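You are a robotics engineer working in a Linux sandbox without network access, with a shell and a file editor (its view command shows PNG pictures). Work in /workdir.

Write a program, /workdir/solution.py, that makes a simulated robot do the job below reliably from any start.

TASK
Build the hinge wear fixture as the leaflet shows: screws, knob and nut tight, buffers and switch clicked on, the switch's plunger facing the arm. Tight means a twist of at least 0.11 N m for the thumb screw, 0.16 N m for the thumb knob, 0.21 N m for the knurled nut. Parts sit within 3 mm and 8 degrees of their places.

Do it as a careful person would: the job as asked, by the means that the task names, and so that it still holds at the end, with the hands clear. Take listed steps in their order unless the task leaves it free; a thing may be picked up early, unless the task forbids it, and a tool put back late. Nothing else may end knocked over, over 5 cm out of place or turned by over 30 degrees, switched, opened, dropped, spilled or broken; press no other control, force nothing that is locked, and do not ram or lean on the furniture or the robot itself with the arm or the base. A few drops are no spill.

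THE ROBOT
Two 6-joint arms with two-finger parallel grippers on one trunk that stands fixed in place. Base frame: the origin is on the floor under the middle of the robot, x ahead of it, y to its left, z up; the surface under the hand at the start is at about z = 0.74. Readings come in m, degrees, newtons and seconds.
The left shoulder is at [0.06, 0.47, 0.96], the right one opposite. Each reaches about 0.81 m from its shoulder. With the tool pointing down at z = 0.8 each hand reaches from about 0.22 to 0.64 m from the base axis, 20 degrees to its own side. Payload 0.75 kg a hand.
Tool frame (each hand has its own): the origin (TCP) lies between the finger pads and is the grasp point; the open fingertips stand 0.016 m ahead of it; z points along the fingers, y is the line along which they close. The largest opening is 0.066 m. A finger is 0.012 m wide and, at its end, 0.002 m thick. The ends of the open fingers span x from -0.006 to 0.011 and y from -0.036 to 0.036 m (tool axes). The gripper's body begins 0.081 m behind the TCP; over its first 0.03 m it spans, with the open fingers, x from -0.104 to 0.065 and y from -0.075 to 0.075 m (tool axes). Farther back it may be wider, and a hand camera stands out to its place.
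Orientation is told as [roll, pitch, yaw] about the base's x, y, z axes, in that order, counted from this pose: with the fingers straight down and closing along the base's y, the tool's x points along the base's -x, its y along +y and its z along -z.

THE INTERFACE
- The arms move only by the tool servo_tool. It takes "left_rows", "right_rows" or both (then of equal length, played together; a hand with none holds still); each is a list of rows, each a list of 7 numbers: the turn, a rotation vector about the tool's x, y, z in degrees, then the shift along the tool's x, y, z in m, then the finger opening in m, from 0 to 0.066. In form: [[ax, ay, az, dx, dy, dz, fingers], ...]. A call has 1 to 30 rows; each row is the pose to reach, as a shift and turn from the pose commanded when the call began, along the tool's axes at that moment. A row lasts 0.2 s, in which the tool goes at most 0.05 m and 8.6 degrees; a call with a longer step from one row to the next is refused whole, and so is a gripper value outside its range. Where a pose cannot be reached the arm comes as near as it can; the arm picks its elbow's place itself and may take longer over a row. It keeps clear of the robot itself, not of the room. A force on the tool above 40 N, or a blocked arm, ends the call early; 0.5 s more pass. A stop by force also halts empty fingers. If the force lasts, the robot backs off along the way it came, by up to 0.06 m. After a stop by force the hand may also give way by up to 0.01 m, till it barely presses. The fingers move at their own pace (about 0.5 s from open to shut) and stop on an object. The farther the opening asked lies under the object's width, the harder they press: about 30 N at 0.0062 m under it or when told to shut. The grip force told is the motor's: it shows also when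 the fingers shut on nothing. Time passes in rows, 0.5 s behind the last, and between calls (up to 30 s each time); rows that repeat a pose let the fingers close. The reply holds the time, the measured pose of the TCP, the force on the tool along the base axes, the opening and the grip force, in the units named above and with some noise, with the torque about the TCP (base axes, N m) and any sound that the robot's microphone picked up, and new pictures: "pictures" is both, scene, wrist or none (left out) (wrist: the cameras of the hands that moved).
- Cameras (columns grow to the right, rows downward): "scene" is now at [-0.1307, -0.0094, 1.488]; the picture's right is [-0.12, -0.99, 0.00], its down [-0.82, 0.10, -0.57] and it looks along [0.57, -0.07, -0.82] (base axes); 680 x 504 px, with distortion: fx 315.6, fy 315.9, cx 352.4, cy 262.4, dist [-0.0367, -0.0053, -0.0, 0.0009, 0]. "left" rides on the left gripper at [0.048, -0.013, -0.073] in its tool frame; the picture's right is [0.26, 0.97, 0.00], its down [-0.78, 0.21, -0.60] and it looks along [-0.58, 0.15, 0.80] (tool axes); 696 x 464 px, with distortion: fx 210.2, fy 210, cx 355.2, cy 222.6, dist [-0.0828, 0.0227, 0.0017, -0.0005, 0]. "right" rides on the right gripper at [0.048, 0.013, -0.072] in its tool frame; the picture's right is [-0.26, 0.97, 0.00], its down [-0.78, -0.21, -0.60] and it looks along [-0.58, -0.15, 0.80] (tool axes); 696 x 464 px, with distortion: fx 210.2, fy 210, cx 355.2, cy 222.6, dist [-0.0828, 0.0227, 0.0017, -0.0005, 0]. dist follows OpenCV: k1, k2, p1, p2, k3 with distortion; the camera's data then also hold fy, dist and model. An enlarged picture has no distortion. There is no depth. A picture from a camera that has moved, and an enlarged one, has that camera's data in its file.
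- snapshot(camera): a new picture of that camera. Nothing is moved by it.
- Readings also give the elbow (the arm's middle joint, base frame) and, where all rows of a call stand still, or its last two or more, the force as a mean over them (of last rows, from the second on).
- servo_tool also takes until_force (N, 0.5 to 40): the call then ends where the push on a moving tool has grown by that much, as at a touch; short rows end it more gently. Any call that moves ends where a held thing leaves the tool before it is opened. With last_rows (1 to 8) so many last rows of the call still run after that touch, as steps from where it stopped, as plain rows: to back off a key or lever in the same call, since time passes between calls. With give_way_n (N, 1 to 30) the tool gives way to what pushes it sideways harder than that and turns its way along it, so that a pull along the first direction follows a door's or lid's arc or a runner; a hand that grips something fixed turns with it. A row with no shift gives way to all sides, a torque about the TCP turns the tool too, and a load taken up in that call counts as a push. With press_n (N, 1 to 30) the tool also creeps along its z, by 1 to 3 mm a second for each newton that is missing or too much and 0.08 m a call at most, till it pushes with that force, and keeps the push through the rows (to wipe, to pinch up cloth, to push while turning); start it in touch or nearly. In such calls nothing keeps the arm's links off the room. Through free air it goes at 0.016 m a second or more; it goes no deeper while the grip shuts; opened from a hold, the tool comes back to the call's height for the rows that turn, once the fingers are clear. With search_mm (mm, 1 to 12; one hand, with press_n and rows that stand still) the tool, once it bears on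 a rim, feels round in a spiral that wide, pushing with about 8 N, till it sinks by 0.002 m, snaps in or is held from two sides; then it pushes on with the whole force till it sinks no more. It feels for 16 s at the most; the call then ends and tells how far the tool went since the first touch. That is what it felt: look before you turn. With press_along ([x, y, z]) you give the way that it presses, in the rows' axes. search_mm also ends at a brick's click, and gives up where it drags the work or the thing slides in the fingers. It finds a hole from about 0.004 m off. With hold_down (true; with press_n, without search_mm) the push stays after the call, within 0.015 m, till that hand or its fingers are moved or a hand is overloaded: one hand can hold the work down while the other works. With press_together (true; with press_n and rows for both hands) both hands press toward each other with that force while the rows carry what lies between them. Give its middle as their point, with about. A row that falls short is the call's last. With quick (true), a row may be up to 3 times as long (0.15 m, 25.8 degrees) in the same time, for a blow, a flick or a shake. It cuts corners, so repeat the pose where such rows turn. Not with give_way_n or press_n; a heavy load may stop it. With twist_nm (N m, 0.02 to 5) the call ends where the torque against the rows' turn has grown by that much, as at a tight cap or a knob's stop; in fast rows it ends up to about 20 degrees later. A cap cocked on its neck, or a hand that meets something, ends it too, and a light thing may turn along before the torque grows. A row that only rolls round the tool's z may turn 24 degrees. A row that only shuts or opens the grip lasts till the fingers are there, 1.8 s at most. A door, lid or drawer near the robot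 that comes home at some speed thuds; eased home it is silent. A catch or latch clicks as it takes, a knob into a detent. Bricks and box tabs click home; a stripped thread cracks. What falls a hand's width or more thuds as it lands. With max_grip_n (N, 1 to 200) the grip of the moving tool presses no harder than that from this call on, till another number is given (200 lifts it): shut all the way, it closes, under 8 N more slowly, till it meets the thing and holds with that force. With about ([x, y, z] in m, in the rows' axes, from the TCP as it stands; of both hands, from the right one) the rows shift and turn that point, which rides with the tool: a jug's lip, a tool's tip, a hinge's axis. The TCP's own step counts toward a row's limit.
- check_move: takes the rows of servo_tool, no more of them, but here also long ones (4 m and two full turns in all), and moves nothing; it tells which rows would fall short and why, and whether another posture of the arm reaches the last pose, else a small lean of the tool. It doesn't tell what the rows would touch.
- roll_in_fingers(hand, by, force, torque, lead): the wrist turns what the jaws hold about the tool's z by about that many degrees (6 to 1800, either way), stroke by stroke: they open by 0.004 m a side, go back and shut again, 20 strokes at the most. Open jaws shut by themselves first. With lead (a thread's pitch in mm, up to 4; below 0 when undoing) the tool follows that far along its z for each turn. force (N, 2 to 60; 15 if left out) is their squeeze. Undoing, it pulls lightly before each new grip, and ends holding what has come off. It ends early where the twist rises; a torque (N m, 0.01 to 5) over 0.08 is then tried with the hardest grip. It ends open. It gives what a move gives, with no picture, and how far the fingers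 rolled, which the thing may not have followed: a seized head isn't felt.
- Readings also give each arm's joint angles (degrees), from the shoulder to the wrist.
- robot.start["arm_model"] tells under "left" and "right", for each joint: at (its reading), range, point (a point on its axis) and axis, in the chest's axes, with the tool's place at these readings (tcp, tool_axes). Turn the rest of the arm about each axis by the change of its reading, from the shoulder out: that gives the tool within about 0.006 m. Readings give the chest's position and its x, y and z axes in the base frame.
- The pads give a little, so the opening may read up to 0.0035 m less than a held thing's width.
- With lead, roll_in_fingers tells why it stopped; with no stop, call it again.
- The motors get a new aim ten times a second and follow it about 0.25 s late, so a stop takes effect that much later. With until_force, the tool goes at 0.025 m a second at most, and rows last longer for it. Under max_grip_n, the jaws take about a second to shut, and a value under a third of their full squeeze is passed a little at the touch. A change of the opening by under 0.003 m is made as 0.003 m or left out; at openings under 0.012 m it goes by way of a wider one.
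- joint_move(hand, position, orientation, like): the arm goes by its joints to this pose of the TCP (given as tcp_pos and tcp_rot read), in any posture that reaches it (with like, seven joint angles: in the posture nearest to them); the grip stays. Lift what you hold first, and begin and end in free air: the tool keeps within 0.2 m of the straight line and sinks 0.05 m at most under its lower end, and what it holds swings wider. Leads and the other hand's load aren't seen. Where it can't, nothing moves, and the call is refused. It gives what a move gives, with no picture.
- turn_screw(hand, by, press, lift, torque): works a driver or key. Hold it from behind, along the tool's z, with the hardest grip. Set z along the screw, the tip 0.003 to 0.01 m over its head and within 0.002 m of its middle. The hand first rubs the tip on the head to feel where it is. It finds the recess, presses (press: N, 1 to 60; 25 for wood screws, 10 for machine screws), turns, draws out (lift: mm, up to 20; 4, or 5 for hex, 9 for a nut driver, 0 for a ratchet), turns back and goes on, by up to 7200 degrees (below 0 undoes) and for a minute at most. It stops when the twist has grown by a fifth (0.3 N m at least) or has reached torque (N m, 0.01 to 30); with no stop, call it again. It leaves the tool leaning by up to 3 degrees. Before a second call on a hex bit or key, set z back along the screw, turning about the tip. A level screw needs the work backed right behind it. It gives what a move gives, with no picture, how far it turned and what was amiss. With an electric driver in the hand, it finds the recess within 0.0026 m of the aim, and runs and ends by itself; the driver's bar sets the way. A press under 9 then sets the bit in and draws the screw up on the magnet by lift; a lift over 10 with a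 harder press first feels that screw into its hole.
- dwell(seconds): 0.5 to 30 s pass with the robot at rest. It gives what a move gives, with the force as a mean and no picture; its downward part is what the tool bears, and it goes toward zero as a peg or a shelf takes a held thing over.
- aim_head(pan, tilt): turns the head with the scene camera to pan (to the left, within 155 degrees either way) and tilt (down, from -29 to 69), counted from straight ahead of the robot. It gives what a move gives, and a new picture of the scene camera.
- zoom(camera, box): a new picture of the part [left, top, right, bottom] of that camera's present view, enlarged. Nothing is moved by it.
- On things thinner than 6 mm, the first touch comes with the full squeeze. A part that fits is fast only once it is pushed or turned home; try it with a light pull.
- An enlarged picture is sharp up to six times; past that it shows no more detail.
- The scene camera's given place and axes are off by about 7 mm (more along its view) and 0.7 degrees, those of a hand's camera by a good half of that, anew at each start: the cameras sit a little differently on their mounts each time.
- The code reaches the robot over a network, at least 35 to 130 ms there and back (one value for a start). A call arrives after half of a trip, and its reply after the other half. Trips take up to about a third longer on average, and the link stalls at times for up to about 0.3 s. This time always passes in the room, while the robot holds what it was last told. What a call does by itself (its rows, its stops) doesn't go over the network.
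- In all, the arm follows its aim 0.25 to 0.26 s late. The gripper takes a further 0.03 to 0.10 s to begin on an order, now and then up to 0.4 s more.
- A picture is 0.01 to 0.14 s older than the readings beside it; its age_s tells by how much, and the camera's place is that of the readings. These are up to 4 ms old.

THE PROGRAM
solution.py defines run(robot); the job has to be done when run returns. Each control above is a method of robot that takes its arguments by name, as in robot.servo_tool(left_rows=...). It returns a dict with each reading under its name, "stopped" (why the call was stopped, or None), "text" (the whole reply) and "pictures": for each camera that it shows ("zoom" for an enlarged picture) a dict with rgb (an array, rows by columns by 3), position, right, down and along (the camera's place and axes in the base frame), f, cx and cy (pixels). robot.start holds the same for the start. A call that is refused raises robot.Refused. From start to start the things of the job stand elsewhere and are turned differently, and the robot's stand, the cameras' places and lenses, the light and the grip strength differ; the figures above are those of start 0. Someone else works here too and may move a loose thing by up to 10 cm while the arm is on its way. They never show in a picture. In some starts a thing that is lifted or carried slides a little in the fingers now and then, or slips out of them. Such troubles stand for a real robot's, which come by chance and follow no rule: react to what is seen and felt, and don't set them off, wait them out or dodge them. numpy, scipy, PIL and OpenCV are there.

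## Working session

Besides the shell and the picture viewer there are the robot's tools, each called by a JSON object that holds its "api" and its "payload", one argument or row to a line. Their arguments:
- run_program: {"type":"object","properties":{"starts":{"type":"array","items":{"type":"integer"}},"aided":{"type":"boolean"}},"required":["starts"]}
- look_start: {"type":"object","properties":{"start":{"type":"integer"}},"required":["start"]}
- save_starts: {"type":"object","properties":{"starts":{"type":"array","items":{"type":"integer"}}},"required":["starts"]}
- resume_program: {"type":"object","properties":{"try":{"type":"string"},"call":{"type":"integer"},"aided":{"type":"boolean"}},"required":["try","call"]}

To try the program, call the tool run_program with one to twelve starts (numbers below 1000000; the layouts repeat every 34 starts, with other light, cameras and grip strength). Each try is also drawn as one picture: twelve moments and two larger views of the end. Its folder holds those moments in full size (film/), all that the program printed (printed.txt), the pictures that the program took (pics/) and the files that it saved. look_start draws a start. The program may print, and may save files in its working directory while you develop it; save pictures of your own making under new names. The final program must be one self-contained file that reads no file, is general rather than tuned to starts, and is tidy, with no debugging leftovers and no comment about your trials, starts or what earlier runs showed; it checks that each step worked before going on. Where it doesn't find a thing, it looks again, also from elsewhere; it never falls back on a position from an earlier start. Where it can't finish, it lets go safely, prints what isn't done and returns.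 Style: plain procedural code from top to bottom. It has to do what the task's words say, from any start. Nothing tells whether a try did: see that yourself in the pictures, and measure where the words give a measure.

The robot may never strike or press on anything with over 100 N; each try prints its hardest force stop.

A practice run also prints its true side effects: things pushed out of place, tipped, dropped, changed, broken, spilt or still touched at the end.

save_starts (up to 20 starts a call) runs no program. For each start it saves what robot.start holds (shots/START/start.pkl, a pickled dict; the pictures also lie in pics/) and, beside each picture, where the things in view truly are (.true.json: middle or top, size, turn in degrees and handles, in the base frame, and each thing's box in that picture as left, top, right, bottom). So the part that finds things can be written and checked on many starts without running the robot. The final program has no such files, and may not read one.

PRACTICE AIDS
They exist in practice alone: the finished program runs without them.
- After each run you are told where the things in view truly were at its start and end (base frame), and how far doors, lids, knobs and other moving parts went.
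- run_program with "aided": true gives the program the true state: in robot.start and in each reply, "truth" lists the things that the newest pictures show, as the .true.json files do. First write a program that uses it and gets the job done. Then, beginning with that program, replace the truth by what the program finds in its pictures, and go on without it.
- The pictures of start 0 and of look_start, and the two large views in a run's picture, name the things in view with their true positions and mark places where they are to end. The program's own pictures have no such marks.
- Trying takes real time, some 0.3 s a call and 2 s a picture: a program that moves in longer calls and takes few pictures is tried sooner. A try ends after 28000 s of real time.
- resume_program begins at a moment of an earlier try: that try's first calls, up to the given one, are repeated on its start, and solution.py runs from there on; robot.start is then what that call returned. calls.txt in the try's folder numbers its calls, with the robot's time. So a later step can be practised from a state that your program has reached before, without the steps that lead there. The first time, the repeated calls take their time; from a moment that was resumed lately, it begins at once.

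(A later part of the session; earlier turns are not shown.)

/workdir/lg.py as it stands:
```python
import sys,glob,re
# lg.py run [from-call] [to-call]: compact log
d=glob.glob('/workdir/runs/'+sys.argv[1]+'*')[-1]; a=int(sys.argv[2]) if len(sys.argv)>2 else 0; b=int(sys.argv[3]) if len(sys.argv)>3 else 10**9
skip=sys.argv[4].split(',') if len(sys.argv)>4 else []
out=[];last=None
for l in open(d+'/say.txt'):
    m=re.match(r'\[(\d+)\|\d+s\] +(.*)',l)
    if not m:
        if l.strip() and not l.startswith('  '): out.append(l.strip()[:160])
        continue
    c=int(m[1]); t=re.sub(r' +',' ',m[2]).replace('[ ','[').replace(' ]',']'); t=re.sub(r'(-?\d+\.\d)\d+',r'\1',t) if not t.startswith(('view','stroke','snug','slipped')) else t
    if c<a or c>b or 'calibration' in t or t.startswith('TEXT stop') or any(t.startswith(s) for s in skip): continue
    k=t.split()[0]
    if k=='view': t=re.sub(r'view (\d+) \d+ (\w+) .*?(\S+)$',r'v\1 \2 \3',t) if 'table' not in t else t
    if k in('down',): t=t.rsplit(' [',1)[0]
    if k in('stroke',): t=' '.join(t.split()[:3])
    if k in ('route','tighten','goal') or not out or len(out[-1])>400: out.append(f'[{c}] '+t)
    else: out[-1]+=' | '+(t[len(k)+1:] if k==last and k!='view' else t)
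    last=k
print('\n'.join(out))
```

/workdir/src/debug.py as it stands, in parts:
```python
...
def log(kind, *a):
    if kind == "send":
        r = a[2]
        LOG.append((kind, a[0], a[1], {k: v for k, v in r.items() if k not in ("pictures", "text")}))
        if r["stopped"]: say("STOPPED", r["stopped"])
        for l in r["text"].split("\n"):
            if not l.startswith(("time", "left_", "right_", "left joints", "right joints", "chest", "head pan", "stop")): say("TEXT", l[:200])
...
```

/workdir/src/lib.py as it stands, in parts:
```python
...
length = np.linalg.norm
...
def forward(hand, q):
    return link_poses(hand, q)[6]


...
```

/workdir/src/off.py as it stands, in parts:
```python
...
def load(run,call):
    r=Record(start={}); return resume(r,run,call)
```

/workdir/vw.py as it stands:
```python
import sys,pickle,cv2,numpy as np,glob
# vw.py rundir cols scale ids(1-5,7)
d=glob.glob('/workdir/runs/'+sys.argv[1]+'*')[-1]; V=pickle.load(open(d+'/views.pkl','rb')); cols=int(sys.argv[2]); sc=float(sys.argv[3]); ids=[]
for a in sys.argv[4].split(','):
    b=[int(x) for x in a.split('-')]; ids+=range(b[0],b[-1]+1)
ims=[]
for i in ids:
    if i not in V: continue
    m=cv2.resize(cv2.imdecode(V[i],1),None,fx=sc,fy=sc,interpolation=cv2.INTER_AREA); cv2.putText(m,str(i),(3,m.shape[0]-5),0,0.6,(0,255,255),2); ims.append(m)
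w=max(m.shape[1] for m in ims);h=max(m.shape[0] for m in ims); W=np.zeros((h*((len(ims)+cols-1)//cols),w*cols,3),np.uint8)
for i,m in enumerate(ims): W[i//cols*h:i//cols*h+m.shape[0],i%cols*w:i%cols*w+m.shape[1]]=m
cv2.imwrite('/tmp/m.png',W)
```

View /workdir/runs/034_start12/film.png

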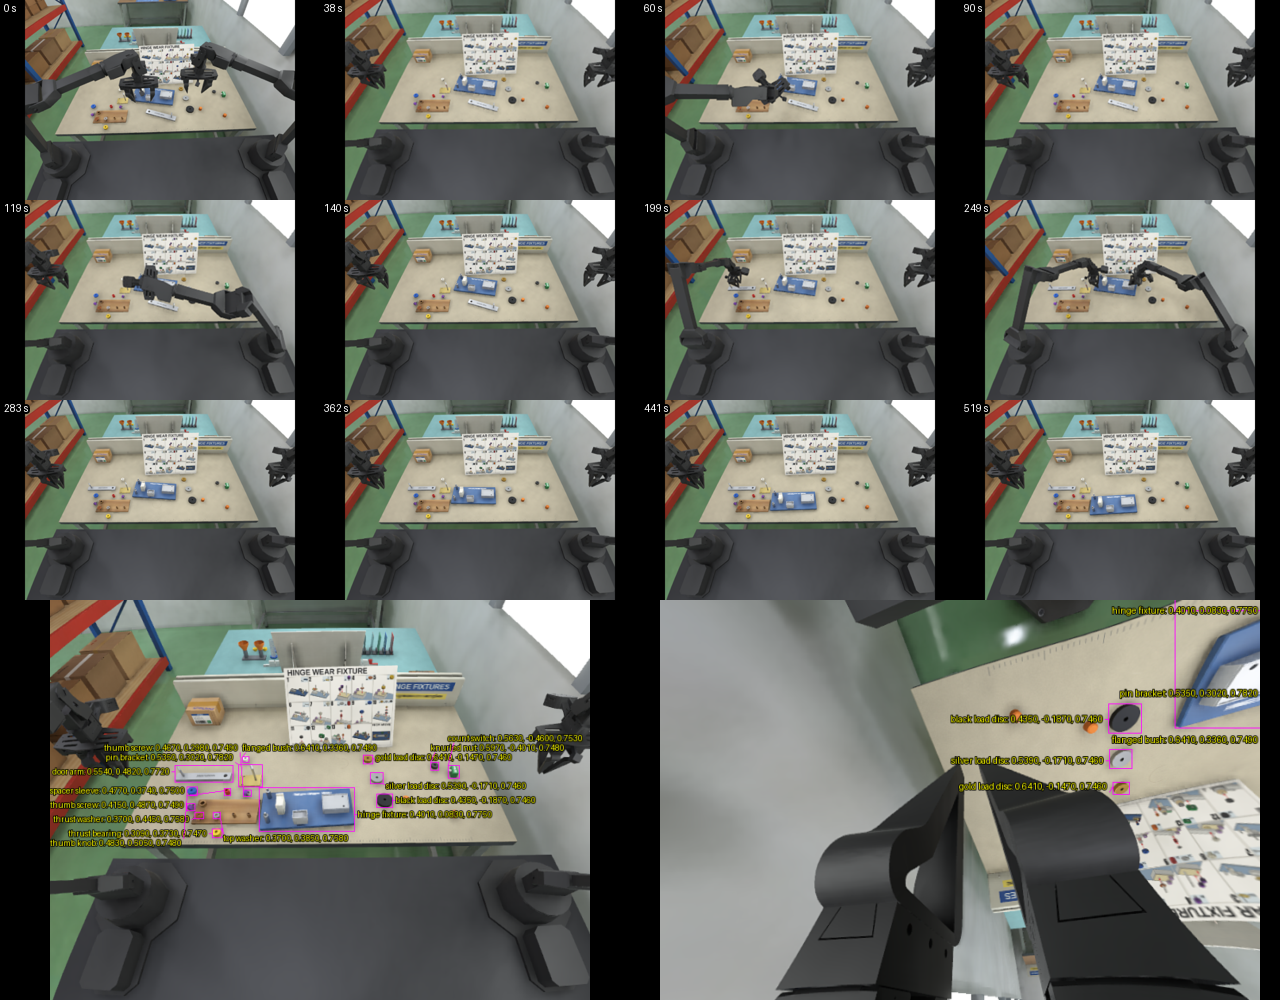

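```bash
cd /workdir/src; cat off.py; cat > /tmp/a.py <<'EOF'
from off import *
import glob
for s in (12,4,2,7,13,18,17,5):
    L=pickle.load(open(f'/workdir/runs/034_start{s}/log.pkl','rb'))
    out=[]
    for e in L:
        if e[0]=='send' and len(e[1])==2:
            row=[]
            for h,(c,q) in e[1].items():
                d=forward(h,c)[:3,3]-forward(h,q)[:3,3]
                row.append(f"{h[0]}{length(d):.0f}/{abs(c-q).max():.1f}")
            out.append(' '.join(row)+('*' if e[3]['stopped'] else ''))
    print(s,' | '.join(out[:34]))
EOF
PYTHONPATH=$PYTHONPATH:/workdir/src python /tmp/a.py; grep -h "pulled" ../runs/034_start{2,7,13}/say.txt | cut -c1-110 | awk 'NR%1==0' | grep -v "checkpoint" | sed 's/^\[[0-9|s]*\] pulled //' | tr -s ' ' | paste - - | head -48
```

```text
from lib import *
def load(run,call):
    r=Record(start={}); return resume(r,run,call)
12 l15/1.6 r5/1.6 | l26/2.1 r35/3.0 | l27/2.1 r42/3.6 | l28/2.3 r60/5.2 | l33/2.9 r77/6.9 | l43/4.1 r88/7.8* | l13/1.1 r4/0.9 | l23/2.1 r35/3.1 | l23/2.1 r43/3.9 | l23/2.1 r60/5.4 | l23/2.2 r77/7.0 | l27/2.8 r93/8.4* | l12/1.0 r5/1.1 | l20/1.9 r40/3.6 | l18/1.8 r47/4.2 | l18/1.9 r59/5.3 | l17/1.9 r72/6.6 | l21/2.4 r88/8.0* | l10/0.9 r5/0.8 | l19/2.0 r34/3.1 | l16/1.8 r41/3.9 | l16/1.7 r55/5.2 | l15/1.6 r72/6.8 | l13/1.5 r88/8.2*
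4 l15/1.1 r5/1.0 | l24/2.0 r34/3.0 | l23/2.0 r43/3.9 | l22/2.2 r59/5.3 | l22/2.0 r75/6.7 | l24/2.5 r86/7.8* | l12/1.0 r4/0.5 | l21/2.0 r37/3.2 | l20/1.9 r43/3.8 | l19/1.9 r56/5.0 | l18/1.8 r70/6.3 | l18/1.7 r79/7.3 | l22/2.4 r89/8.2* | l11/1.0 r4/0.6 | l20/2.0 r10/0.9 | l10/1.0 r4/1.0 | l20/2.1 r8/0.7 | l10/0.9 r5/1.1 | l19/1.8 r42/3.9 | l17/1.6 r56/5.2 | l15/1.4 r72/6.8 | l16/1.7 r90/8.4*
2 r19/1.6 l5/0.9 | r34/2.2 l24/2.1 | r32/2.1 l28/2.5 | r30/2.2 l37/3.4 | r26/2.1 l49/4.5 | r23/2.0 l58/5.5 | r22/2.0 l61/5.9 | r22/2.0 l62/6.0 | r21/1.8 l60/5.8 | r21/1.7 l58/5.7 | r22/2.1 l56/5.7 | r22/1.7 l55/5.6 | r22/1.8 l53/5.5 | r22/1.8 l51/5.4 | r18/1.7 l52/5.3
7 l14/1.3 r6/0.8 | l25/2.3 r33/2.6 | l22/2.1 r39/3.1 | l18/1.9 r49/4.1 | l14/1.9 r60/5.1 | l12/1.6 r66/5.7 | l11/1.6 r67/5.9 | l11/1.6 r67/5.9 | l11/1.6 r67/6.0 | l11/1.5 r68/6.2 | l10/1.4 r69/6.3 | l11/1.5 r70/6.5 | l11/1.6 r72/6.8 | l11/1.5 r74/7.1 | l11/1.5 r75/7.3 | l8/0.8 r79/7.4
13 r18/1.3 l5/0.8 | r31/2.2 l32/2.7 | r31/2.2 l37/3.1 | r31/2.3 l50/4.2 | r32/2.4 l62/5.3 | r34/2.8 l67/5.8 | r38/3.2 l67/6.0 | r41/3.7 l66/6.0 | r41/3.7 l65/6.0 | r40/3.6 l62/5.8 | r38/3.5 l60/5.8 | r37/3.3 l58/5.7 | r35/3.1 l56/5.6 | r31/3.0 l57/5.4
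18 r20/1.7 l3/0.7 | r37/2.6 l25/2.3 | r37/2.7 l28/2.5 | r37/2.8 l32/3.0 | r39/3.0 l38/3.6 | r42/3.4 l41/4.1 | r47/4.2 l44/4.5 | r52/4.7 l46/4.7 | r53/4.9 l45/4.7 | r50/4.6 l43/4.6 | r47/4.4 l43/4.6 | r44/4.1 l42/4.6 | r40/3.7 l39/4.2 | r36/3.2 l39/4.1 | r29/2.6 l38/3.9
17 r19/1.8 l7/0.7 | r37/2.9 l32/3.1 | r35/2.7 l36/3.4 | r33/2.4 l42/4.2 | r31/2.4 l46/4.8 | r31/2.4 l49/5.0 | r29/2.3 l50/5.2 | r29/2.4 l49/5.2 | r24/2.1 l50/5.1
5 r15/1.4 l4/0.4 | r26/2.1 l31/2.7 | r24/2.0 l35/3.3 | r24/2.0 l43/4.1 | r23/1.9 l52/4.9 | r22/1.9 l59/5.7 | r21/1.9 l63/6.2 | r17/1.8 l66/6.3
right [-0.43 -0.03 -0.12] [-8. 0. 0.] [-11.8, -6.8, -4.0]	left [ 3.39 -0.87 0.38] [ -8.23 0. -10. ] [11.1, -5.8, 8.0]
right [-1.69 0.98 -0.63] [-8. 0. 0.] [23.8, 11.3, -5.3]	left [3.34 2.24 0.59] [ -8.44 0. -10. ] [21.7, -8.1, 5.4]
right [-2.14 2.97 -0.71] [-8. 0. 0.] [21.8, 10.7, -5.6]	left [5.91 4.63 0.63] [-10.18 -0.98 -10. ] [23.7, -7.8, 4.4]
right [-2.66 4.11 -0.8 ] [-8. -0.67 0. ] [20.3, 10.2, -5.2]	left [7.29 5.72 0.83] [-12.76 -2.61 -10. ] [24.1, -6.4, 5.9]
right [-4.25 4.28 -0.73] [-7.25 -1.44 0. ] [14.2, 6.7, -5.5]	left [6.94 5.8 0.76] [-15.12 -4.29 -10. ] [24.5, -4.6, 6.8]
right [-4.54 3.22 -0.66] [-6.32 -1.57 0. ] [16.1, 9.4, -5.6]	left [6.19 4.37 0.69] [-17.04 -5. -10. ] [23.8, -1.7, 8.2]
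right [-3.17 1.99 -0.61] [-6.22 -1.57 0. ] [15.5, 9.6, -4.9]	left [4.75 2.97 0.75] [-18.09 -5. -10. ] [24.1, 0.0, 9.4]
right [-2.02 0.97 -0.8 ] [-6.22 -1.57 0. ] [12.6, 7.4, -5.1]	left [4.09 2.01 0.9 ] [-18.74 -5. -10. ] [25.0, -0.6, 10.1]
right [-2. -0.27 -0.37] [-6.22 -1.57 0. ] [12.5, 5.9, -3.4]	left [2.73 0.76 0.77] [-18.74 -5. -10. ] [24.2, 0.4, 9.0]
right [-1.11 -1.26 -0.22] [-6.22 -1.57 0. ] [12.7, 7.6, -4.9]	left [1.93 0.17 0.72] [-18.74 -5. -10. ] [22.7, 0.3, 9.3]
right [ 1.55 -1.47 -0.49] [-6.22 -1.57 0. ] [13.1, 7.4, -5.2]	left [ 2.24 -0.05 0.88] [-18.74 -5. -10. ] [22.6, -0.3, 11.0]
right [ 1.07 -2.11 -0.27] [-6.22 -1.57 0. ] [13.5, 7.1, -5.0]	left [ 2. -0.45 0.96] [-18.74 -5. -10. ] [23.4, -1.4, 10.9]
right [ 1.93 -2.63 -0.33] [-6.22 -1.57 0. ] [9.7, 4.1, -4.8]	left [ 1.84 -0.63 0.74] [-18.74 -5. -10. ] [22.5, -1.6, 9.8]
right [ 1.8 -3.07 -0.41] [-6.22 -1.52 0. ] [10.4, 4.9, -4.6]	left [ 1.1 -0.63 1. ] [-18.74 -5. -10. ] [21.2, 0.5, 10.4]
right [ 1.72 -3.31 -0.12] [-6.22 -1.34 0. ] [2.9, -2.2, -0.3]	left [ 1.09 -0.42 1.05] [-18.74 -5. -10. ] [17.8, 2.8, 16.9]
left [ 0.39 -0.35 1.54] [-8. 0. 0.] [7.8, -6.1, 1.5]	right [ 3.5 -0.12 -0.07] [ -8.3 0. -10. ] [16.0, 9.8, 7.9]
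left [ 1.92 -2.56 1.18] [-8. 0. 0.] [21.7, -9.6, -4.6]	right [ 4.97 -1.94 0.22] [ -9.48 0. -10. ] [23.6, 10.9, 4.8]
left [-0.85 -4.75 1.26] [-8. 1.05 0. ] [18.7, -8.4, -4.2]	right [ 6.25 -3.99 0.29] [-11.44 0.59 -10. ] [24.4, 10.2, 4.5]
left [-2.27 -5.65 1. ] [-8. 2.64 0. ] [16.2, -9.5, -3.3]	right [ 6.7 -5.16 0.27] [-13.66 1.89 -10. ] [25.6, 9.2, 5.6]
left [-2. -5.24 0.9 ] [-8. 3.98 0. ] [16.0, -11.0, -3.2]	right [ 6.2 -4.25 0.38] [-15.58 2.64 -10. ] [24.5, 7.8, 7.6]
left [-2.55 -3.89 0.94] [-8. 4.51 0. ] [12.9, -10.4, -3.5]	right [ 4.67 -2.64 0.26] [-16.58 2.64 -10. ] [24.6, 5.7, 7.6]
left [-3.34 -3.2 0.82] [-7.8 4.63 0. ] [13.4, -11.3, -3.0]	right [ 3.74 -1.76 0.43] [-17.03 2.64 -10. ] [24.1, 5.2, 8.5]
left [-1.96 -2.29 0.78] [-7.8 4.63 0. ] [13.3, -10.7, -4.4]	right [ 3.52 -1.39 0.41] [-17.34 2.64 -10. ] [24.6, 5.2, 8.4]
left [-1.19 -2.17 0.71] [-7.8 4.63 0. ] [13.1, -11.1, -4.3]	right [ 3.63 -1.73 0.19] [-17.71 2.64 -10. ] [23.2, 4.5, 8.6]
left [-0.94 -1.54 0.97] [-7.8 4.63 0. ] [14.2, -10.0, -3.0]	right [ 4.26 -2.03 0.45] [-18.47 2.64 -10. ] [22.9, 3.7, 10.5]
left [-1.5 -0.92 0.78] [-7.8 4.63 0. ] [13.4, -9.6, -0.1]	right [ 3.53 -2.26 0.57] [-18.79 2.64 -10. ] [23.4, 2.9, 10.3]
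left [-0.5 -0.61 0.76] [-7.8 4.63 0. ] [12.1, -8.6, 0.2]	right [ 4.42 -2.65 0.39] [-19.64 2.64 -10. ] [22.5, 2.9, 9.4]
left [ 0.61 -0.36 0.76] [-7.8 4.63 0. ] [12.8, -8.4, 0.3]	right [ 4.83 -2.93 0.49] [-20.74 2.64 -10. ] [23.9, 2.3, 12.8]
left [0.8 0.21 0.46] [-7.8 4.63 0. ] [11.8, -8.2, -0.1]	right [ 4.46 -2.99 0.52] [-21.62 2.64 -10. ] [22.8, 0.7, 11.2]
left [0.87 0.74 0.36] [-7.8 4.63 0. ] [11.8, -8.3, -0.8]	right [ 4.45 -2.73 0.13] [-22.49 2.64 -10. ] [23.2, 1.0, 12.1]
left [0.92 0.6 0.16] [-7.8 4.63 0. ] [9.3, -5.5, 4.5]	right [ 4.35 -2.71 0.25] [-23.3 2.64 -10. ] [15.9, -7.3, 17.0]
right [-0.32 -0.48 -0.16] [-8. 0. 0.] [4.1, 3.1, -3.3]	left [2.78 0.46 0.02] [ -8. 0. -10.] [17.7, -11.7, 7.2]
right [ 1.38 -1.51 -0.05] [-8. 0. 0.] [24.2, 10.5, -5.8]	left [ 3.4 2.36 -0.12] [ -8.24 0. -10. ] [24.0, -12.1, 4.5]
right [ 1.39 -2.01 -0.27] [-8. 0. 0.] [21.9, 7.7, -4.6]	left [6.27 5.47 0.2 ] [-10.2 -1.48 -10. ] [25.1, -11.3, 4.3]
right [ 1.63 -3.34 -0.28] [-8. 0.21 0. ] [21.4, 7.4, -2.5]	left [6.72 6.3 0.21] [-12.43 -3.46 -10. ] [24.5, -8.7, 4.8]
right [ 1.47 -4.19 -0.43] [-8. 0.92 0. ] [19.6, 7.1, -4.9]	left [5.95 4.51 0.14] [-14.2 -4.37 -10. ] [25.2, -7.5, 7.0]
right [ 0.62 -5.35 -0.58] [-8. 2.33 0. ] [18.2, 3.5, -3.9]	left [ 4.54 2.44 -0.27] [-15.13 -4.37 -10. ] [23.4, -6.1, 6.9]
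right [ 1.76 -5.2 -0.64] [-8. 3.65 0. ] [18.3, 2.5, -3.5]	left [3.56 2.13 0.17] [-15.46 -4.37 -10. ] [25.5, -4.9, 7.8]
right [ 1.75 -4.35 -0.69] [-8. 4.46 0. ] [18.2, 1.3, -3.8]	left [3.48 2.01 0.2 ] [-15.75 -4.37 -10. ] [23.4, -2.9, 7.4]
right [ 0.68 -3.45 -1.2 ] [-8. 4.73 0. ] [16.3, 1.9, -6.0]	left [ 2.66 1.96 -0.28] [-15.75 -4.37 -10. ] [22.8, -4.2, 8.3]
right [-0.13 -2.89 -1.42] [-8. 4.73 0. ] [16.6, 2.0, -5.3]	left [2.02 1.27 0.08] [-15.75 -4.37 -10. ] [22.6, -2.9, 8.6]
right [-0.33 -2.07 -1.6 ] [-8. 4.73 0. ] [14.8, 0.7, -4.2]	left [2.04 1.63 0.11] [-15.75 -4.37 -10. ] [24.4, -5.6, 8.4]
right [-1.21 -1.3 -2.11] [-8. 4.73 0. ] [14.3, 0.7, -6.0]	left [ 2.45 0.91 -0.1 ] [-15.75 -4.37 -10. ] [20.6, -4.2, 8.9]
right [-2.1 -0.83 -2.51] [-8. 4.73 0. ] [14.7, 2.4, -6.6]	left [ 2.16 0.43 -0.09] [-15.75 -4.37 -10. ] [22.2, -3.3, 9.1]
right [-3.46 -0.63 -2.61] [-7.72 4.73 0. ] [4.7, -6.8, -6.1]	left [1.42 0.48 0.09] [-15.75 -4.37 -10. ] [11.0, 6.1, 15.4]
```

```bash
cd /workdir/src; cat > /tmp/a.py <<'EOF'
from off import *
L=pickle.load(open(f'/workdir/runs/034_start2/log.pkl','rb'))
S=[e for e in L if e[0]=='send']
k=[i for i,e in enumerate(S) if e[3]['stopped'] and 'force' in e[3]['stopped']]
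for e in S[k[0]-9:k[-1]+5]:
    for h,(c,q) in e[1].items():
        r=e[3]; print(h,round(r['time'],1),'q',q.round(1),'c-q',(c-q).round(2),'tcp',forward(h,q)[:3,3].round(1),'d',(forward(h,c)[:3,3]-forward(h,q)[:3,3]).round(1),'F',r[h+'_force'],r[h+'_finger_gap'],bool(r['stopped']))
EOF
PYTHONPATH=$PYTHONPATH:/workdir/src python /tmp/a.py; cd ..; python lg.py 034_start2 380 500 stroke,at,snug | cut -c1-700; python vw.py 034_start2 3 0.6 76-81
```

```text
right 800.0 q [ 67.7  58.9  43.5 -40.1  45.1  60.7] c-q [-0.14  0.04 -1.12  0.02  0.27 -0.45] tcp [407.9 138.4 123. ] d [3.  1.8 7.2] F [0.6, 1.4, 3.4] 0.0176 False
right 801.1 q [ 67.6  59.8  43.4 -41.1  44.   61.9] c-q [-0.13  0.07 -1.01 -0.13  0.18 -0.04] tcp [409.7 139.9 115.6] d [3.  1.8 6.4] F [0.7, 2.1, 4.0] 0.0176 False
right 803.1 q [ 67.6  66.5  36.5 -40.7  44.9  61.4] c-q [-0.07 -0.47 -0.76 -0.13  0.15 -0.11] tcp [413.5 146.9  81.5] d [ 2.5  2.5 11.2] F [-6.5, -18.2, 2.8] 0.0176 False
right 804.5 q [ 67.6  67.2  36.7 -41.1  44.5  62. ] c-q [-0.1  -0.4  -0.31 -0.57 -0.27  0.37] tcp [413.1 145.8  72.2] d [2.8 2.  8.3] F [-0.3, -2.5, 3.8] 0.0176 False
right 806.0 q [ 67.6  66.7  36.4 -40.7  45.   61.4] c-q [-0.19 -2.6  -0.07 -0.15 -0.09 -0.08] tcp [413.6 146.3  79.6] d [ 4.6  4.5 33. ] F [6.7, 17.6, -6.7] 0.0176 False
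right 808.4 q [ 67.6  67.6  36.9 -41.2  44.3  62. ] c-q [-0.17 -0.77 -0.28 -0.47 -0.11  0.35] tcp [412.8 144.7  66.6] d [ 3.8  1.9 12.3] F [-6.3, -17.7, 2.9] 0.0176 False
right 810.2 q [ 67.5  66.8  35.3 -40.   45.6  60.4] c-q [-0.17 -2.6  -0.07 -0.54 -0.5   0.51] tcp [414.4 147.5  83.5] d [ 4.9  5.5 34.2] F [0.1, -0.1, -5.2] 0.0176 False
right 812.7 q [ 67.5  67.6  36.1 -41.1  44.6  61.9] c-q [-0.16 -0.6  -0.05 -0.24 -0.26  0.04] tcp [414.6 145.7  71.3] d [2.7 1.3 8.5] F [0.1, 4.0, 3.1] 0.0176 False
right 813.9 q [ 67.6  68.5  35.4 -41.8  44.3  62.2] c-q [-0.21 -0.67 -0.45 -0.07 -0.48  0.44] tcp [415.1 146.8  66.2] d [ 3.4  3.3 12.2] F [0.4, 4.4, 5.8] 0.0176 False
right 815.0 q [ 67.4  68.9  35.4 -41.7  44.   62.3] c-q [-0.11 -0.41  0.27 -0.44 -0.4   0.82] tcp [415.7 146.3  62. ] d [1.8 0.6 4.3] F [-0.8, 0.8, -0.7] 0.0176 True
right 817.4 q [ 67.6  68.4  36.  -40.5  44.7  61.6] c-q [-0.1  -5.71 -1.23  1.31  1.8  -3.01] tcp [412.1 144.9  62.4] d [ 5.5  9.1 74.9] F [-2.1, -4.2, 3.7] 0.0176 True
right 820.1 q [ 67.7  65.1  35.  -38.1  48.2  57.8] c-q [-0.02 -2.83 -0.18 -0.16 -0.57  0.08] tcp [411.8 145.7 101.4] d [ 2.5  6.7 37.2] F [1.9, 3.0, -5.6] 0.0176 False
right 826.4 q [14.7 43.9 84.1 13.9 92.7 10.7] c-q [-0.07 -0.47  0.12  0.18 -0.03 -0.25] tcp [ 397.4 -331.7   63.4] d [0.7 0.4 2.8] F [-0.5, -1.1, 2.9] 0.0176 False
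right 827.7 q [14.7 47.6 83.7 14.  89.9 10.3] c-q [-0.04 -0.69 -0.11  0.16 -0.46 -0.53] tcp [ 396.  -332.    34.6] d [4.  1.3 3.6] F [-8.0, -2.6, 2.9] 0.0176 False
right 828.9 q [14.7 48.3 83.7 14.  89.2 10. ] c-q [-0.11 -0.62  0.25  0.18 -0.36 -0.31] tcp [ 395.4 -331.8   28.5] d [1.6 0.4 2.8] F [-2.6, -0.5, 2.3] 0.0176 False
[381] v71 spot 0.75/215 | spot [-0.0 0.0 0.3] [-0.0 0.1 0.0] at [321.2 -43.0 10.0] 90.0 | settle [-1.3 1.3 0.3] | [-1.8 -1.2 -0.7] | [0.4 0.3 -0.2] | slipped? 0.77 0.76 | v72 hold 0.77/158 | hold gap 17.6 turn [0.0 -0.1 0.0] shift [0.1 0.0 -0.0] | slipped? 0.82 0.82 | v73 hold 0.82/157 | hold gap 17.6 turn [0.0 -0.0 0.1] shift [-0.0 -0.0 0.0] | touch down [0.4 1.3 -0.2]
[398] route second screw right final tilt 40.0 50.0 grip [0. 0. 22.] costs [0.9 2.0 0.] | v74 spot 0.90/137 | spot [-0.0 0.3 -0.7] [-0. -0.0 0.1] at [380.3 -338.2 8.8] 90.0 | v75 spot 0.82/180 | spot [0.1 -0.0 -0.0] [0. 0.0 -0.1] at [380.4 -338.3 8.7] 90.0 | settle [-1.4 1. -0.5] | [-0.4 0.6 0.2] | slipped? 0.8 0.81 | v76 hold 0.80/140 | hold gap 17.6 turn [0.0 0.7 -0.0] shift [0.7 0.0 -0.6] | checkpoint fetched second screw 409
[409] lookout 10 40 from vertical 52.0 cost 3.9 | slipped? 0.82 0.81 | v77 hold 0.82/136 | hold gap 17.6 turn [-0.0 0.0 0.0] shift [0.0 0.0 -0.0] | v78 seat 0.92/99 | fixture [0.1 -0.3 -0.1] [0.0 -0.0 -0.2] | v79 seat 0.66/210 | base [-1.3 -0.1 0.6] strain 2.0 | settle [-1.1 0.5 0.5] | [-1.5 -0.6 -5.1] | [0.4 0.3 -0.2] | down 7 [0.9 1.5 9.6] | STOPPED stopped in row 3 (right hand): the force on the tool passed its limit at 40 N (the readings are from after the stop); the commanded pose is now the measured one
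[423] SETBACK the arm was stopped: stopped in row 3 (right hand): the force on the tool passed its limit at 40 N (the readings are from after the stop); the commanded pose is now the measured one | checkpoint setback 423 | STOPPED stopped in row 5 (right hand): the force on the tool passed its limit at 40 N (the readings are from after the stop); the commanded pose is now the measured one | SETBACK the arm was stopped: stopped in row 5 (right hand): the force on the tool passed its limit at 40 N (the readings are from after the stop); the commanded pose is now the measured one
[425] checkpoint setback 425 | touch down [-1.2 -0.2 -0.8] | view 80 table; missing [] weak [] odd [('bush', 180, 18)]
[443] goal [0. 0. -90. 430. 40. 0.] 0.0 now [-0. -0. -89.6 430.8 36.6 -0.] 0.0
[443] route second screw right final tilt 40.0 50.0 grip [0. 0. 22.] costs [1.8 2.7 0.] | v81 spot 0.91/135 | spot [-0.4 0.2 -1.0] [-0. -0.1 1.5] at [379.3 -340.0 8.9] 90.0 | v82 spot 0.83/179 | spot [0.1 -0.0 -0.4] [0. -0.3 0.1] at [379.5 -340.0 8.5] 90.0 | settle [-0.5 -0.3 0.9] | v83 hold 0.88/136 | hold gap 17.6 turn [0.0 0.8 -0.1] shift [0.6 0.0 -0.9] | checkpoint fetched second screw 452 | lookout 0 40 from vertical 50.0 cost 3.8
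[455] slipped? 0.84 0.86 | v84 hold 0.84/141 | hold gap 17.6 turn [0. 0.0 0.0] shift [0.0 0.0 -0.0] | v85 seat 0.92/99 | fixture [-0.4 -0.1 0.] [0.1 0.0 -0.1] | v86 seat 0.68/206 | base [-0.9 -0.0 0.6] strain 1.5 | settle [-0.3 0.5 0.7] | down 7 [-0.3 -0.1 5.7] | 1.5 [-0.3 0.1 5.3] | checkpoint on second screw 462 | v87 seat 0.97/98 | fixture [-0.6 0.0 0.2] [0.0 0.0 0.1] | v88 check 0.90/286 | check second screw [-0.1 -0.2 -0.7 -0.0 0.6 5.4]
[467] checkpoint put second screw 467
[467] tighten left -20 65 | v89 spot 0.55/201 | spot [1.8 -0.0 -0.3] [-0.2 -0.0 -0.] at [409.7 159.3 52.8] 0.0 | settle [-1.3 -1.2 0.2] | [-1.7 0.6 -2.2] | [-0.2 -0.7 0.8] | [0.5 0.4 0.5] | [-0.8 -0.4 -0.0] | [-0.2 0.6 -0.6]
```

View /tmp/m.png

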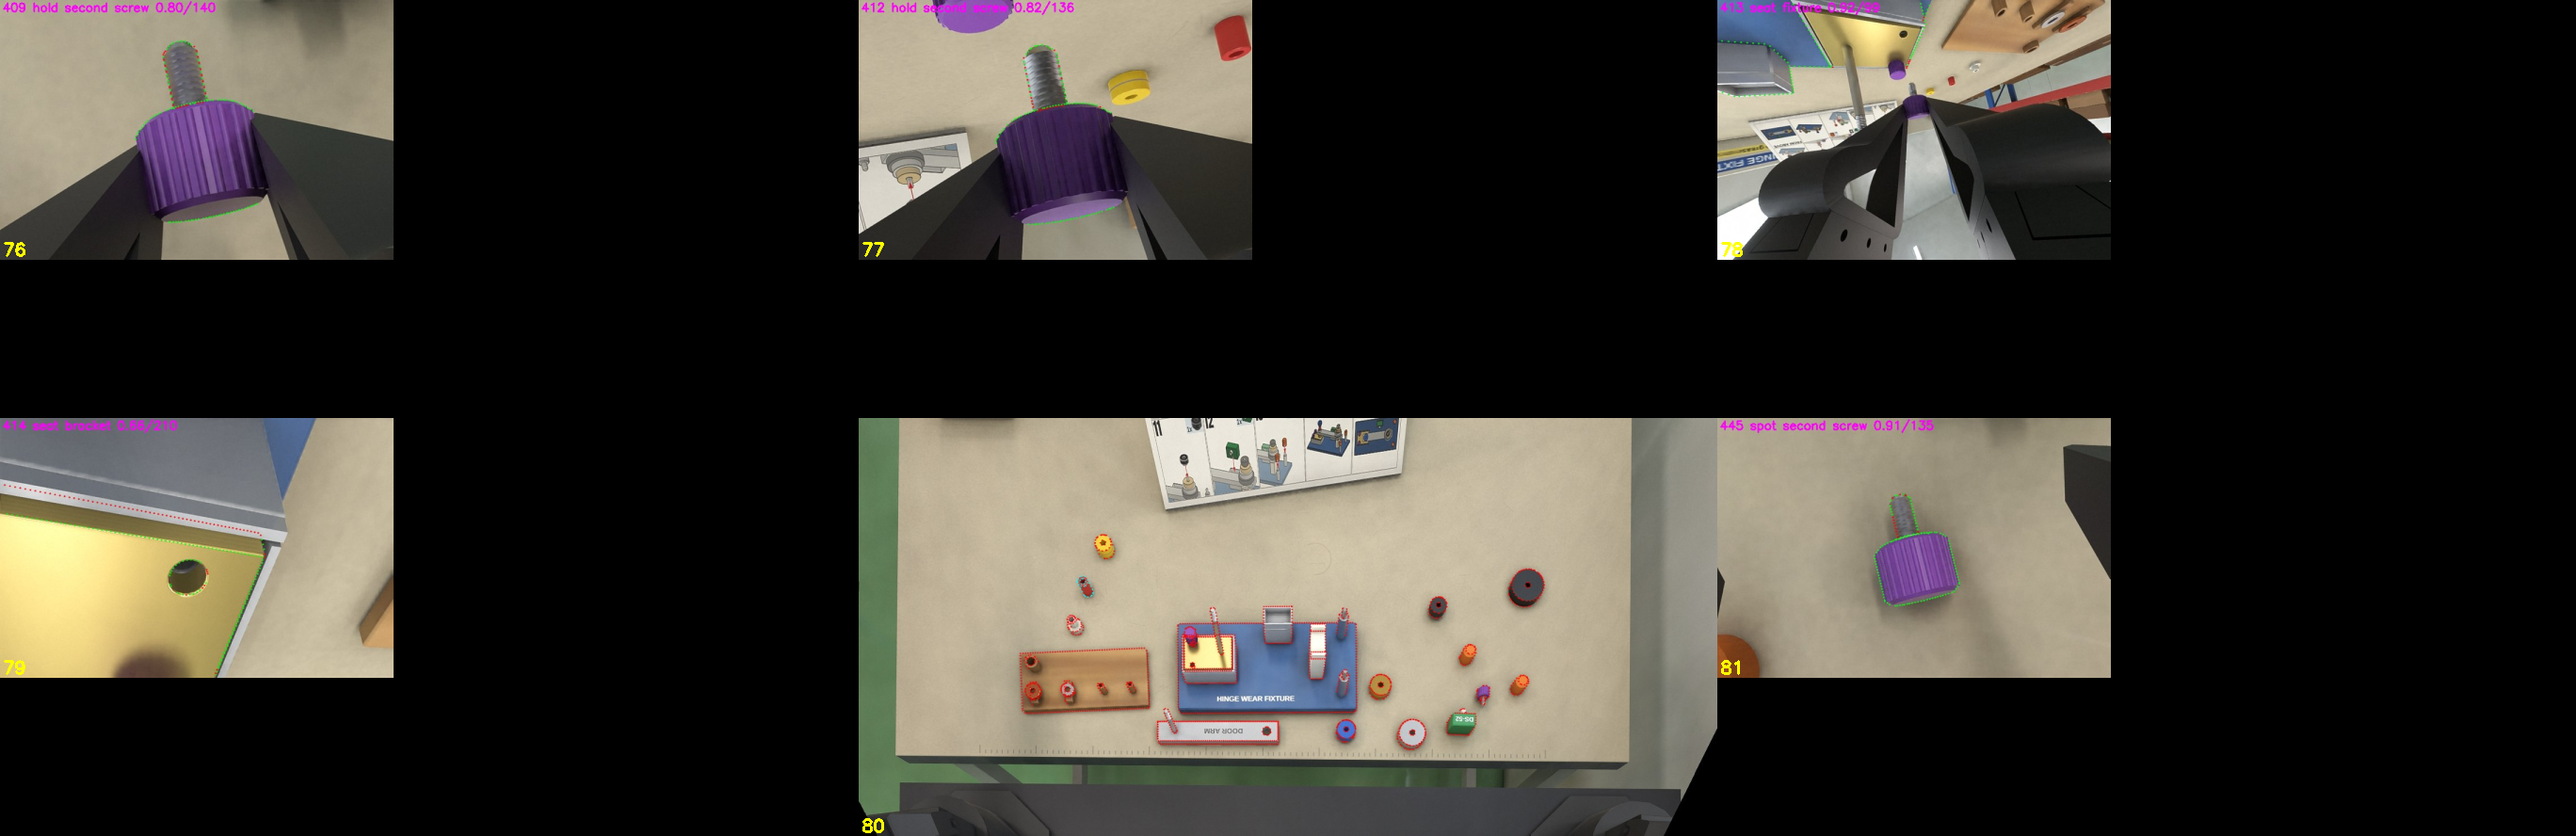

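```bash
cd /workdir; grep -n "checkpoint" runs/034_start7/say.txt | tail -14 | cut -d' ' -f2- | tr '\n' ';'; echo; python lg.py 034_start7 640 861 stroke,at,snug,truth | cut -c1-900
```

```text
checkpoint on bearing 617;checkpoint put bearing 622;checkpoint mounted bearing 622;checkpoint fetched door arm 635;checkpoint on door arm 652;checkpoint put door arm 657;checkpoint mounted door arm 657;checkpoint fetched bush 674;checkpoint on bush 711;checkpoint put bush 716;checkpoint setback 740;checkpoint setback 777;checkpoint setback 816;checkpoint setback 857;
[640] v105 seat 1.00/51 | base [0.9 0.4 -0.7] strain 1.7 | settle [-0.5 -0.4 0.0] | down 57 [-0.6 -0.2 55.2] | 49 [-0.3 -0.8 47.4] | 41 [-0.3 -0.3 40.3] | 33 [-0.8 -0.0 32.6] | 25 [-0.6 -0.4 24.0] | 17 [-0.6 -0.6 16.5] | 9 [-0.9 -0.2 9.0] | 1 [-0.5 -0.0 2.0] | -4 [0.3 -0.8 2.1] | checkpoint on door arm 652 | v106 seat 0.96/263 | fixture [-0.3 0.1 -0.0] [-0.0 0.0 -0.0] | v107 check 0.98/396 | check door arm [0.1 0.0 0.2 -0.4 -0.1 1.9]
[657] checkpoint put door arm 657 | mounted door arm 657
[657] route bush left final tilt 20.0 20.0 grip [0. 0. 17.] costs [0.2 0.6 0.] | v108 spot 0.98/358 | spot [0.2 0.3 -2.1] [0. -0. -0.] at [580.0 469.7 7.1] 0.0 | v109 spot 0.99/323 | spot [0.0 0. 0.0] [0. -0. -0.] at [580.0 469.7 7.2] 0.0 | settle [-0.1 -1.6 -0.3] | [1.0 -0.6 2.2] | [-0.9 -1. -2.0] | [1.0 -1.1 0.6] | [0.8 0.0 0.5] | slipped? 0.67 0.67 | v110 hold 0.67/282 | hold gap 21.2 turn [0.0 -1.0 -0.1] shift [-0.9 0.1 -0.1]
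[674] checkpoint fetched bush 674 | lookout 10 14 from vertical 34.0 cost 1.6 | slipped? 0.53 0.53 | v111 hold 0.53/285 | hold gap 21.2 turn [-0. -0.0 -0.0] shift [0.0 -0.0 -0.1] | v112 seat 0.96/220 | fixture [0.7 -0.3 0.0] [0. 0.1 0.1] | v113 seat 0.88/121 | base [0.7 0.7 0.3] strain 1.6 | settle [-1.8 -1.2 0.9] | [0.2 1.0 0.8] | [-0.0 0.2 -1.6] | down 56 [0.0 -0.0 56.8] | 48 [0.3 -0.4 50.2] | 40 [0.5 -0.8 42.2]
[689] down 32 [0.9 -1.0 42.1] | 37.1 [0.9 -1.0 42.1] | 37.2 [-0.2 0.4 38.0] | 29.2 [-0.0 -0.1 30.7] | 21.2 [-0.0 0.1 23.5] | 13.2 [0.0 0.1 14.6] | 5.2 [0.1 -0.3 9.3] | 4.4 [0.2 -0.1 7.9] | -3.6 [0.7 -0.2 5.5] | 0.5 [0.4 -0.1 5.8] | 0.8 [0.0 0.2 5.4] | 0.5 [0.3 -0.4 5.2] | 0.3 [0.6 -0.3 5.0] | 0.0 [0.3 0.2 4.0] | checkpoint on bush 711 | v114 seat 0.98/280 | fixture [-0.3 -0.0 0.0] [0.0 0.0 -0.] | v115 check 0.96/171
[716] check bush [-0.2 0.4 -0.0 0.2 0.2 4.2] | checkpoint put bush 716 | settle [-1.4 -1.7 1.6] | [-0.0 -0.7 0.8] | v116 seat 0.98/300 | fixture [0.1 0.4 0.1] [-0.0 -0.1 -0.0] | v117 check 0.96/145 | check bush [0.5 0.3 -0.0 -0.5 1.2 3.7] | v118 seat 0.98/400 | fixture [0.3 0.6 -0.3] [-0.0 -0.0 -0.] | v119 check 0.95/202 | check bush [-0.1 -0.0 -0.0 -0.0 0.7 4.1] | v120 seat 0.98/384 | fixture [-0.0 -0.0 0.1] [0.0 0.0 0.1]
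[740] v121 check 0.94/206 | check bush [0.3 -0.1 0.0 -0.0 0.9 4.4] | SETBACK the bush does not sit on its seat | checkpoint setback 740 | view 122 table; missing [] weak [] odd []
[753] goal [0. 0. 90. 410. 50. 0.] 0.0 now [-0. -0. 91.2 413.7 49.3 -0.] 0.0 | settle [-1.2 -1.5 2.1] | [0.1 -1.2 1.1] | v123 seat 0.97/317 | fixture [-0.2 -0.3 0.0] [-0.0 -0. -0.0] | v124 check 0.92/133 | check bush [0.5 0.2 0. -0.9 0.4 4.6] | v125 seat 0.96/402 | fixture [-0.0 0.3 0.3] [0.0 -0.0 0.0] | v126 check 0.98/196 | check bush [0.1 -0.5 0.0 -0.3 0.4 4.1] | v127 seat 0.97/241 | fixture [-0.1 -0.0 -0.4] [0.0 -0.0 0.0]
[777] v128 check 0.97/193 | check bush [0.2 0.0 0.0 -0.5 0.2 4.9] | SETBACK the bush does not sit on its seat | checkpoint setback 777 | view 129 table; missing [] weak [] odd []
[790] goal [0. 0. 90. 410. 50. 0.] 0.0 now [0. -0. 91.2 413.7 49.3 0.] 0.0 | settle [-1.2 -1.4 1.4] | [-1.7 -0.4 -1.5] | [0.0 -0.8 0.9] | v130 seat 0.98/305 | fixture [-0.2 -0.2 0.3] [-0.0 -0.0 0.] | v131 check 0.94/135 | check bush [0.3 0.1 -0.0 -0.9 0.3 4.5] | v132 seat 0.90/141 | fixture [-0.1 0.2 0.1] [0.1 0.0 0.0] | v133 check 0.91/179 | check bush [-0.0 0.0 -0.0 -0.9 -0.3 3.9] | v134 seat 0.99/370
[815] fixture [0.5 0.1 -0.2] [-0.0 0.0 0.0] | v135 check 0.99/222 | check bush [-0.0 -0.1 0. -0.9 0.5 4.6] | SETBACK the bush does not sit on its seat | checkpoint setback 816 | view 136 table; missing [] weak [] odd []
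[829] goal [0. 0. 90. 410. 50. 0.] 0.0 now [-0. 0. 91.2 413.7 49.3 -0.] 0.0 | settle [-0.8 -2.1 2.0] | [-2.4 1.7 -3.5] | [0.4 -2.2 0.7] | [-0.1 0.1 0.5] | v137 seat 0.99/299 | fixture [-0.5 -0.2 -0.0] [-0.0 0.0 -0.0] | v138 check 0.93/140 | check bush [0.2 0.3 -0.0 -0.7 0.6 4.2] | v139 seat 0.99/397 | fixture [0.4 0.4 0.3] [0.0 -0.0 0.0] | v140 check 0.92/207 | check bush [-0.3 -0.2 -0.0 -0.3 0.6 4.2]
[856] v141 seat 0.92/203 | fixture [-0.0 -0.1 -0.2] [-0.0 0.0 -0.0] | v142 check 0.92/176 | check bush [-0.3 0.0 0.0 -0.4 -0.0 4.0] | SETBACK the bush does not sit on its seat | checkpoint setback 857 | end
```

```bash
cd /workdir; python vw.py 034_start7 3 0.9 107,113,115,117,119,121; for s in 2 13 17 18 4; do a=$(grep "checkpoint fetched bush" runs/034_start$s/say.txt | tail -1 | awk '{print $NF}'); echo "== $s"; python lg.py 034_start$s $a $((a+62)) stroke,at,snug,truth,v,slip,hold,fixture,settle,checkp,route,spot | cut -c1-700|head -4; done
```

```text
== 2
[755] lookout 0 40 from vertical 51.0 cost 2.9 | base [-0.2 0.3 -0.7] strain 0.8 | down 56 [-0.3 0.3 55.4] | 48 [-0.2 -0.3 48.5] | 40 [-0.0 -0.3 41.0] | 32 [0.2 -0.5 32.6] | 24 [0.1 -0.5 24.7] | 16 [-0.2 -0.0 15.0] | 8 [0.2 -0.8 11.2] | 0 [0.6 -1.0 10.9] | 6.0 [0.2 -0.5 11.1] | 6.2 [0.3 -0.7 11.2] | 6.3 [-0.2 0.0 11.1] | 6.2 [-0.2 0.0 10.9] | 6.0 [0.5 -1.0 11.2] | 6.2 [-0.3 0.0 11.4] | 6.4 [-0.5 0.2 11.1]
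[788] down 6.1 [0.5 -0.9 11.0] | check bush [0.4 4.6 0. -0.7 0.3 10.2] | bush [0. 0.4 0.0 0.3 0.3 0.2]
== 13
[789] lookout 10 14 from vertical 25.0 cost 1.6 | base [-0.1 0.2 0.1] strain 0.5 | down 56 [0.5 -0.0 56.0] | 48 [-0.0 0.2 47.7] | 40 [0.6 -0.2 40.2] | 32 [0.2 0.3 32.3] | 24 [0.2 0.5 24.2] | 16 [0.5 0.0 16.6] | 8 [0.0 -0.1 9.5] | 0 [1.2 -0.4 9.1] | 4.2 [1.3 -0.0 9.4] | 4.4 [0.5 0.5 9.2] | 4.3 [0.9 0.0 9.3] | 4.3 [0.4 0.4 9.4] | 4.4 [0.4 -0.2 9.4] | 4.5 [0.2 0.4 9.1] | 4.2 [0.2 0.6 9.4] | 4.4 [0.6 -0.3 9.1]
[830] check bush [-1.4 -1.5 0.0 0.0 0.2 9.6] | bush [0.1 0.2 -0.0 -0.4 0.6 -0.5]
== 17
[602] lookout 10 14 from vertical 31.0 cost 1.6 | base [0.7 -0.7 0.4] strain 1.6 | down 56 [0.0 -0.5 56.6] | 48 [0.1 -0.3 48.8] | 40 [0.2 -0.5 42.4] | 32 [0.2 -0.2 33.2] | 24 [0.2 -0.6 24.8] | 16 [0.1 -0.4 16.8] | 8 [0.1 -0.5 8.9] | 0 [-0.0 -0.5 1.8] | -4 [0.8 -1.4 1.6] | check bush [0.0 -0.5 0.0 -0.1 -0.0 -0.4] | SETBACK there is no way to take the sleeve to its place
[645] goal [0. 0. -90. 420. 40. 0.] 0.0 now [-0. -0. -91.9 420.9 42.2 -0.] 0.0 | SETBACK there is no way to take the sleeve to its place
[660] goal [0. 0. -90. 420. 40. 0.] 0.0 now [-0. -0. -91.9 420.9 42.2 -0.] 0.0 | SETBACK there is no way to take the sleeve to its place
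== 18
[595] lookout 20 14 from vertical 21.0 cost 2.6 | base [0.6 0.1 0.3] strain 1.1 | down 56 [-0.0 -0.1 56.9] | 48 [-0.4 -0.1 47.7] | 40 [-0.5 0.2 39.2] | 32 [-0.2 -0.1 31.6] | 24 [0.1 -0.6 22.5] | 16 [-0.2 0.1 14.6] | 8 [0.5 -0.6 9.2] | 0 [0.9 -0.8 8.9] | 3.9 [-0.0 -0.6 8.9] | 3.9 [0.0 -0.7 8.8] | 3.8 [-0.0 -0.5 8.8] | 3.9 [0.1 -0.5 9.1] | 4.1 [-0.2 -0.4 8.9] | 4.0 [-0.4 -0.6 8.8] | 3.8 [-0.2 -0.2 9.2]
[626] down 4.3 [0.1 -0.7 8.9] | check bush [0.0 2.1 0.0 -0.2 -0.0 9.2] | bush [0.1 0.2 0.0 0.0 -0.2 -0.9] | lookout 20 14 from vertical 14.0 cost 2.6
== 4
[850] lookout 10 14 from vertical 27.0 cost 1.9 | base [0.4 0.7 0.0] strain 1.2 | down 56 [0.7 0.0 56.8] | 48 [1.1 -0.6 49.2] | 40 [0.8 0.3 39.6] | 32 [0.5 0.3 31.7] | 24 [0.6 0.3 25.3] | 16 [0.5 0.2 16.5] | 8 [0.8 0.0 9.9] | 0 [1.2 -0.5 7.2] | 2.3 [0.6 -0.3 6.1] | -4 [1.1 -1.0 5.3] | 0.3 [1.0 -0.7 4.7] | -0.2 [-0.0 0.3 4.7] | -0.3 [0.0 0.3 4.7] | -0.2 [0.5 -0.7 4.3] | -0.6 [0.0 0.3 4.4] | -0.6 [-0.4 0.1 4.6]
[888] down -0.3 [0.7 -0.0 4.0] | check bush [-0.1 0.4 -0.0 0.4 0.0 5.0] | bush [0.0 0.3 -0.0 -0.0 0.3 4.5] | bush [-0.0 0.3 -0.1 0.3 0.1 4.6]
```

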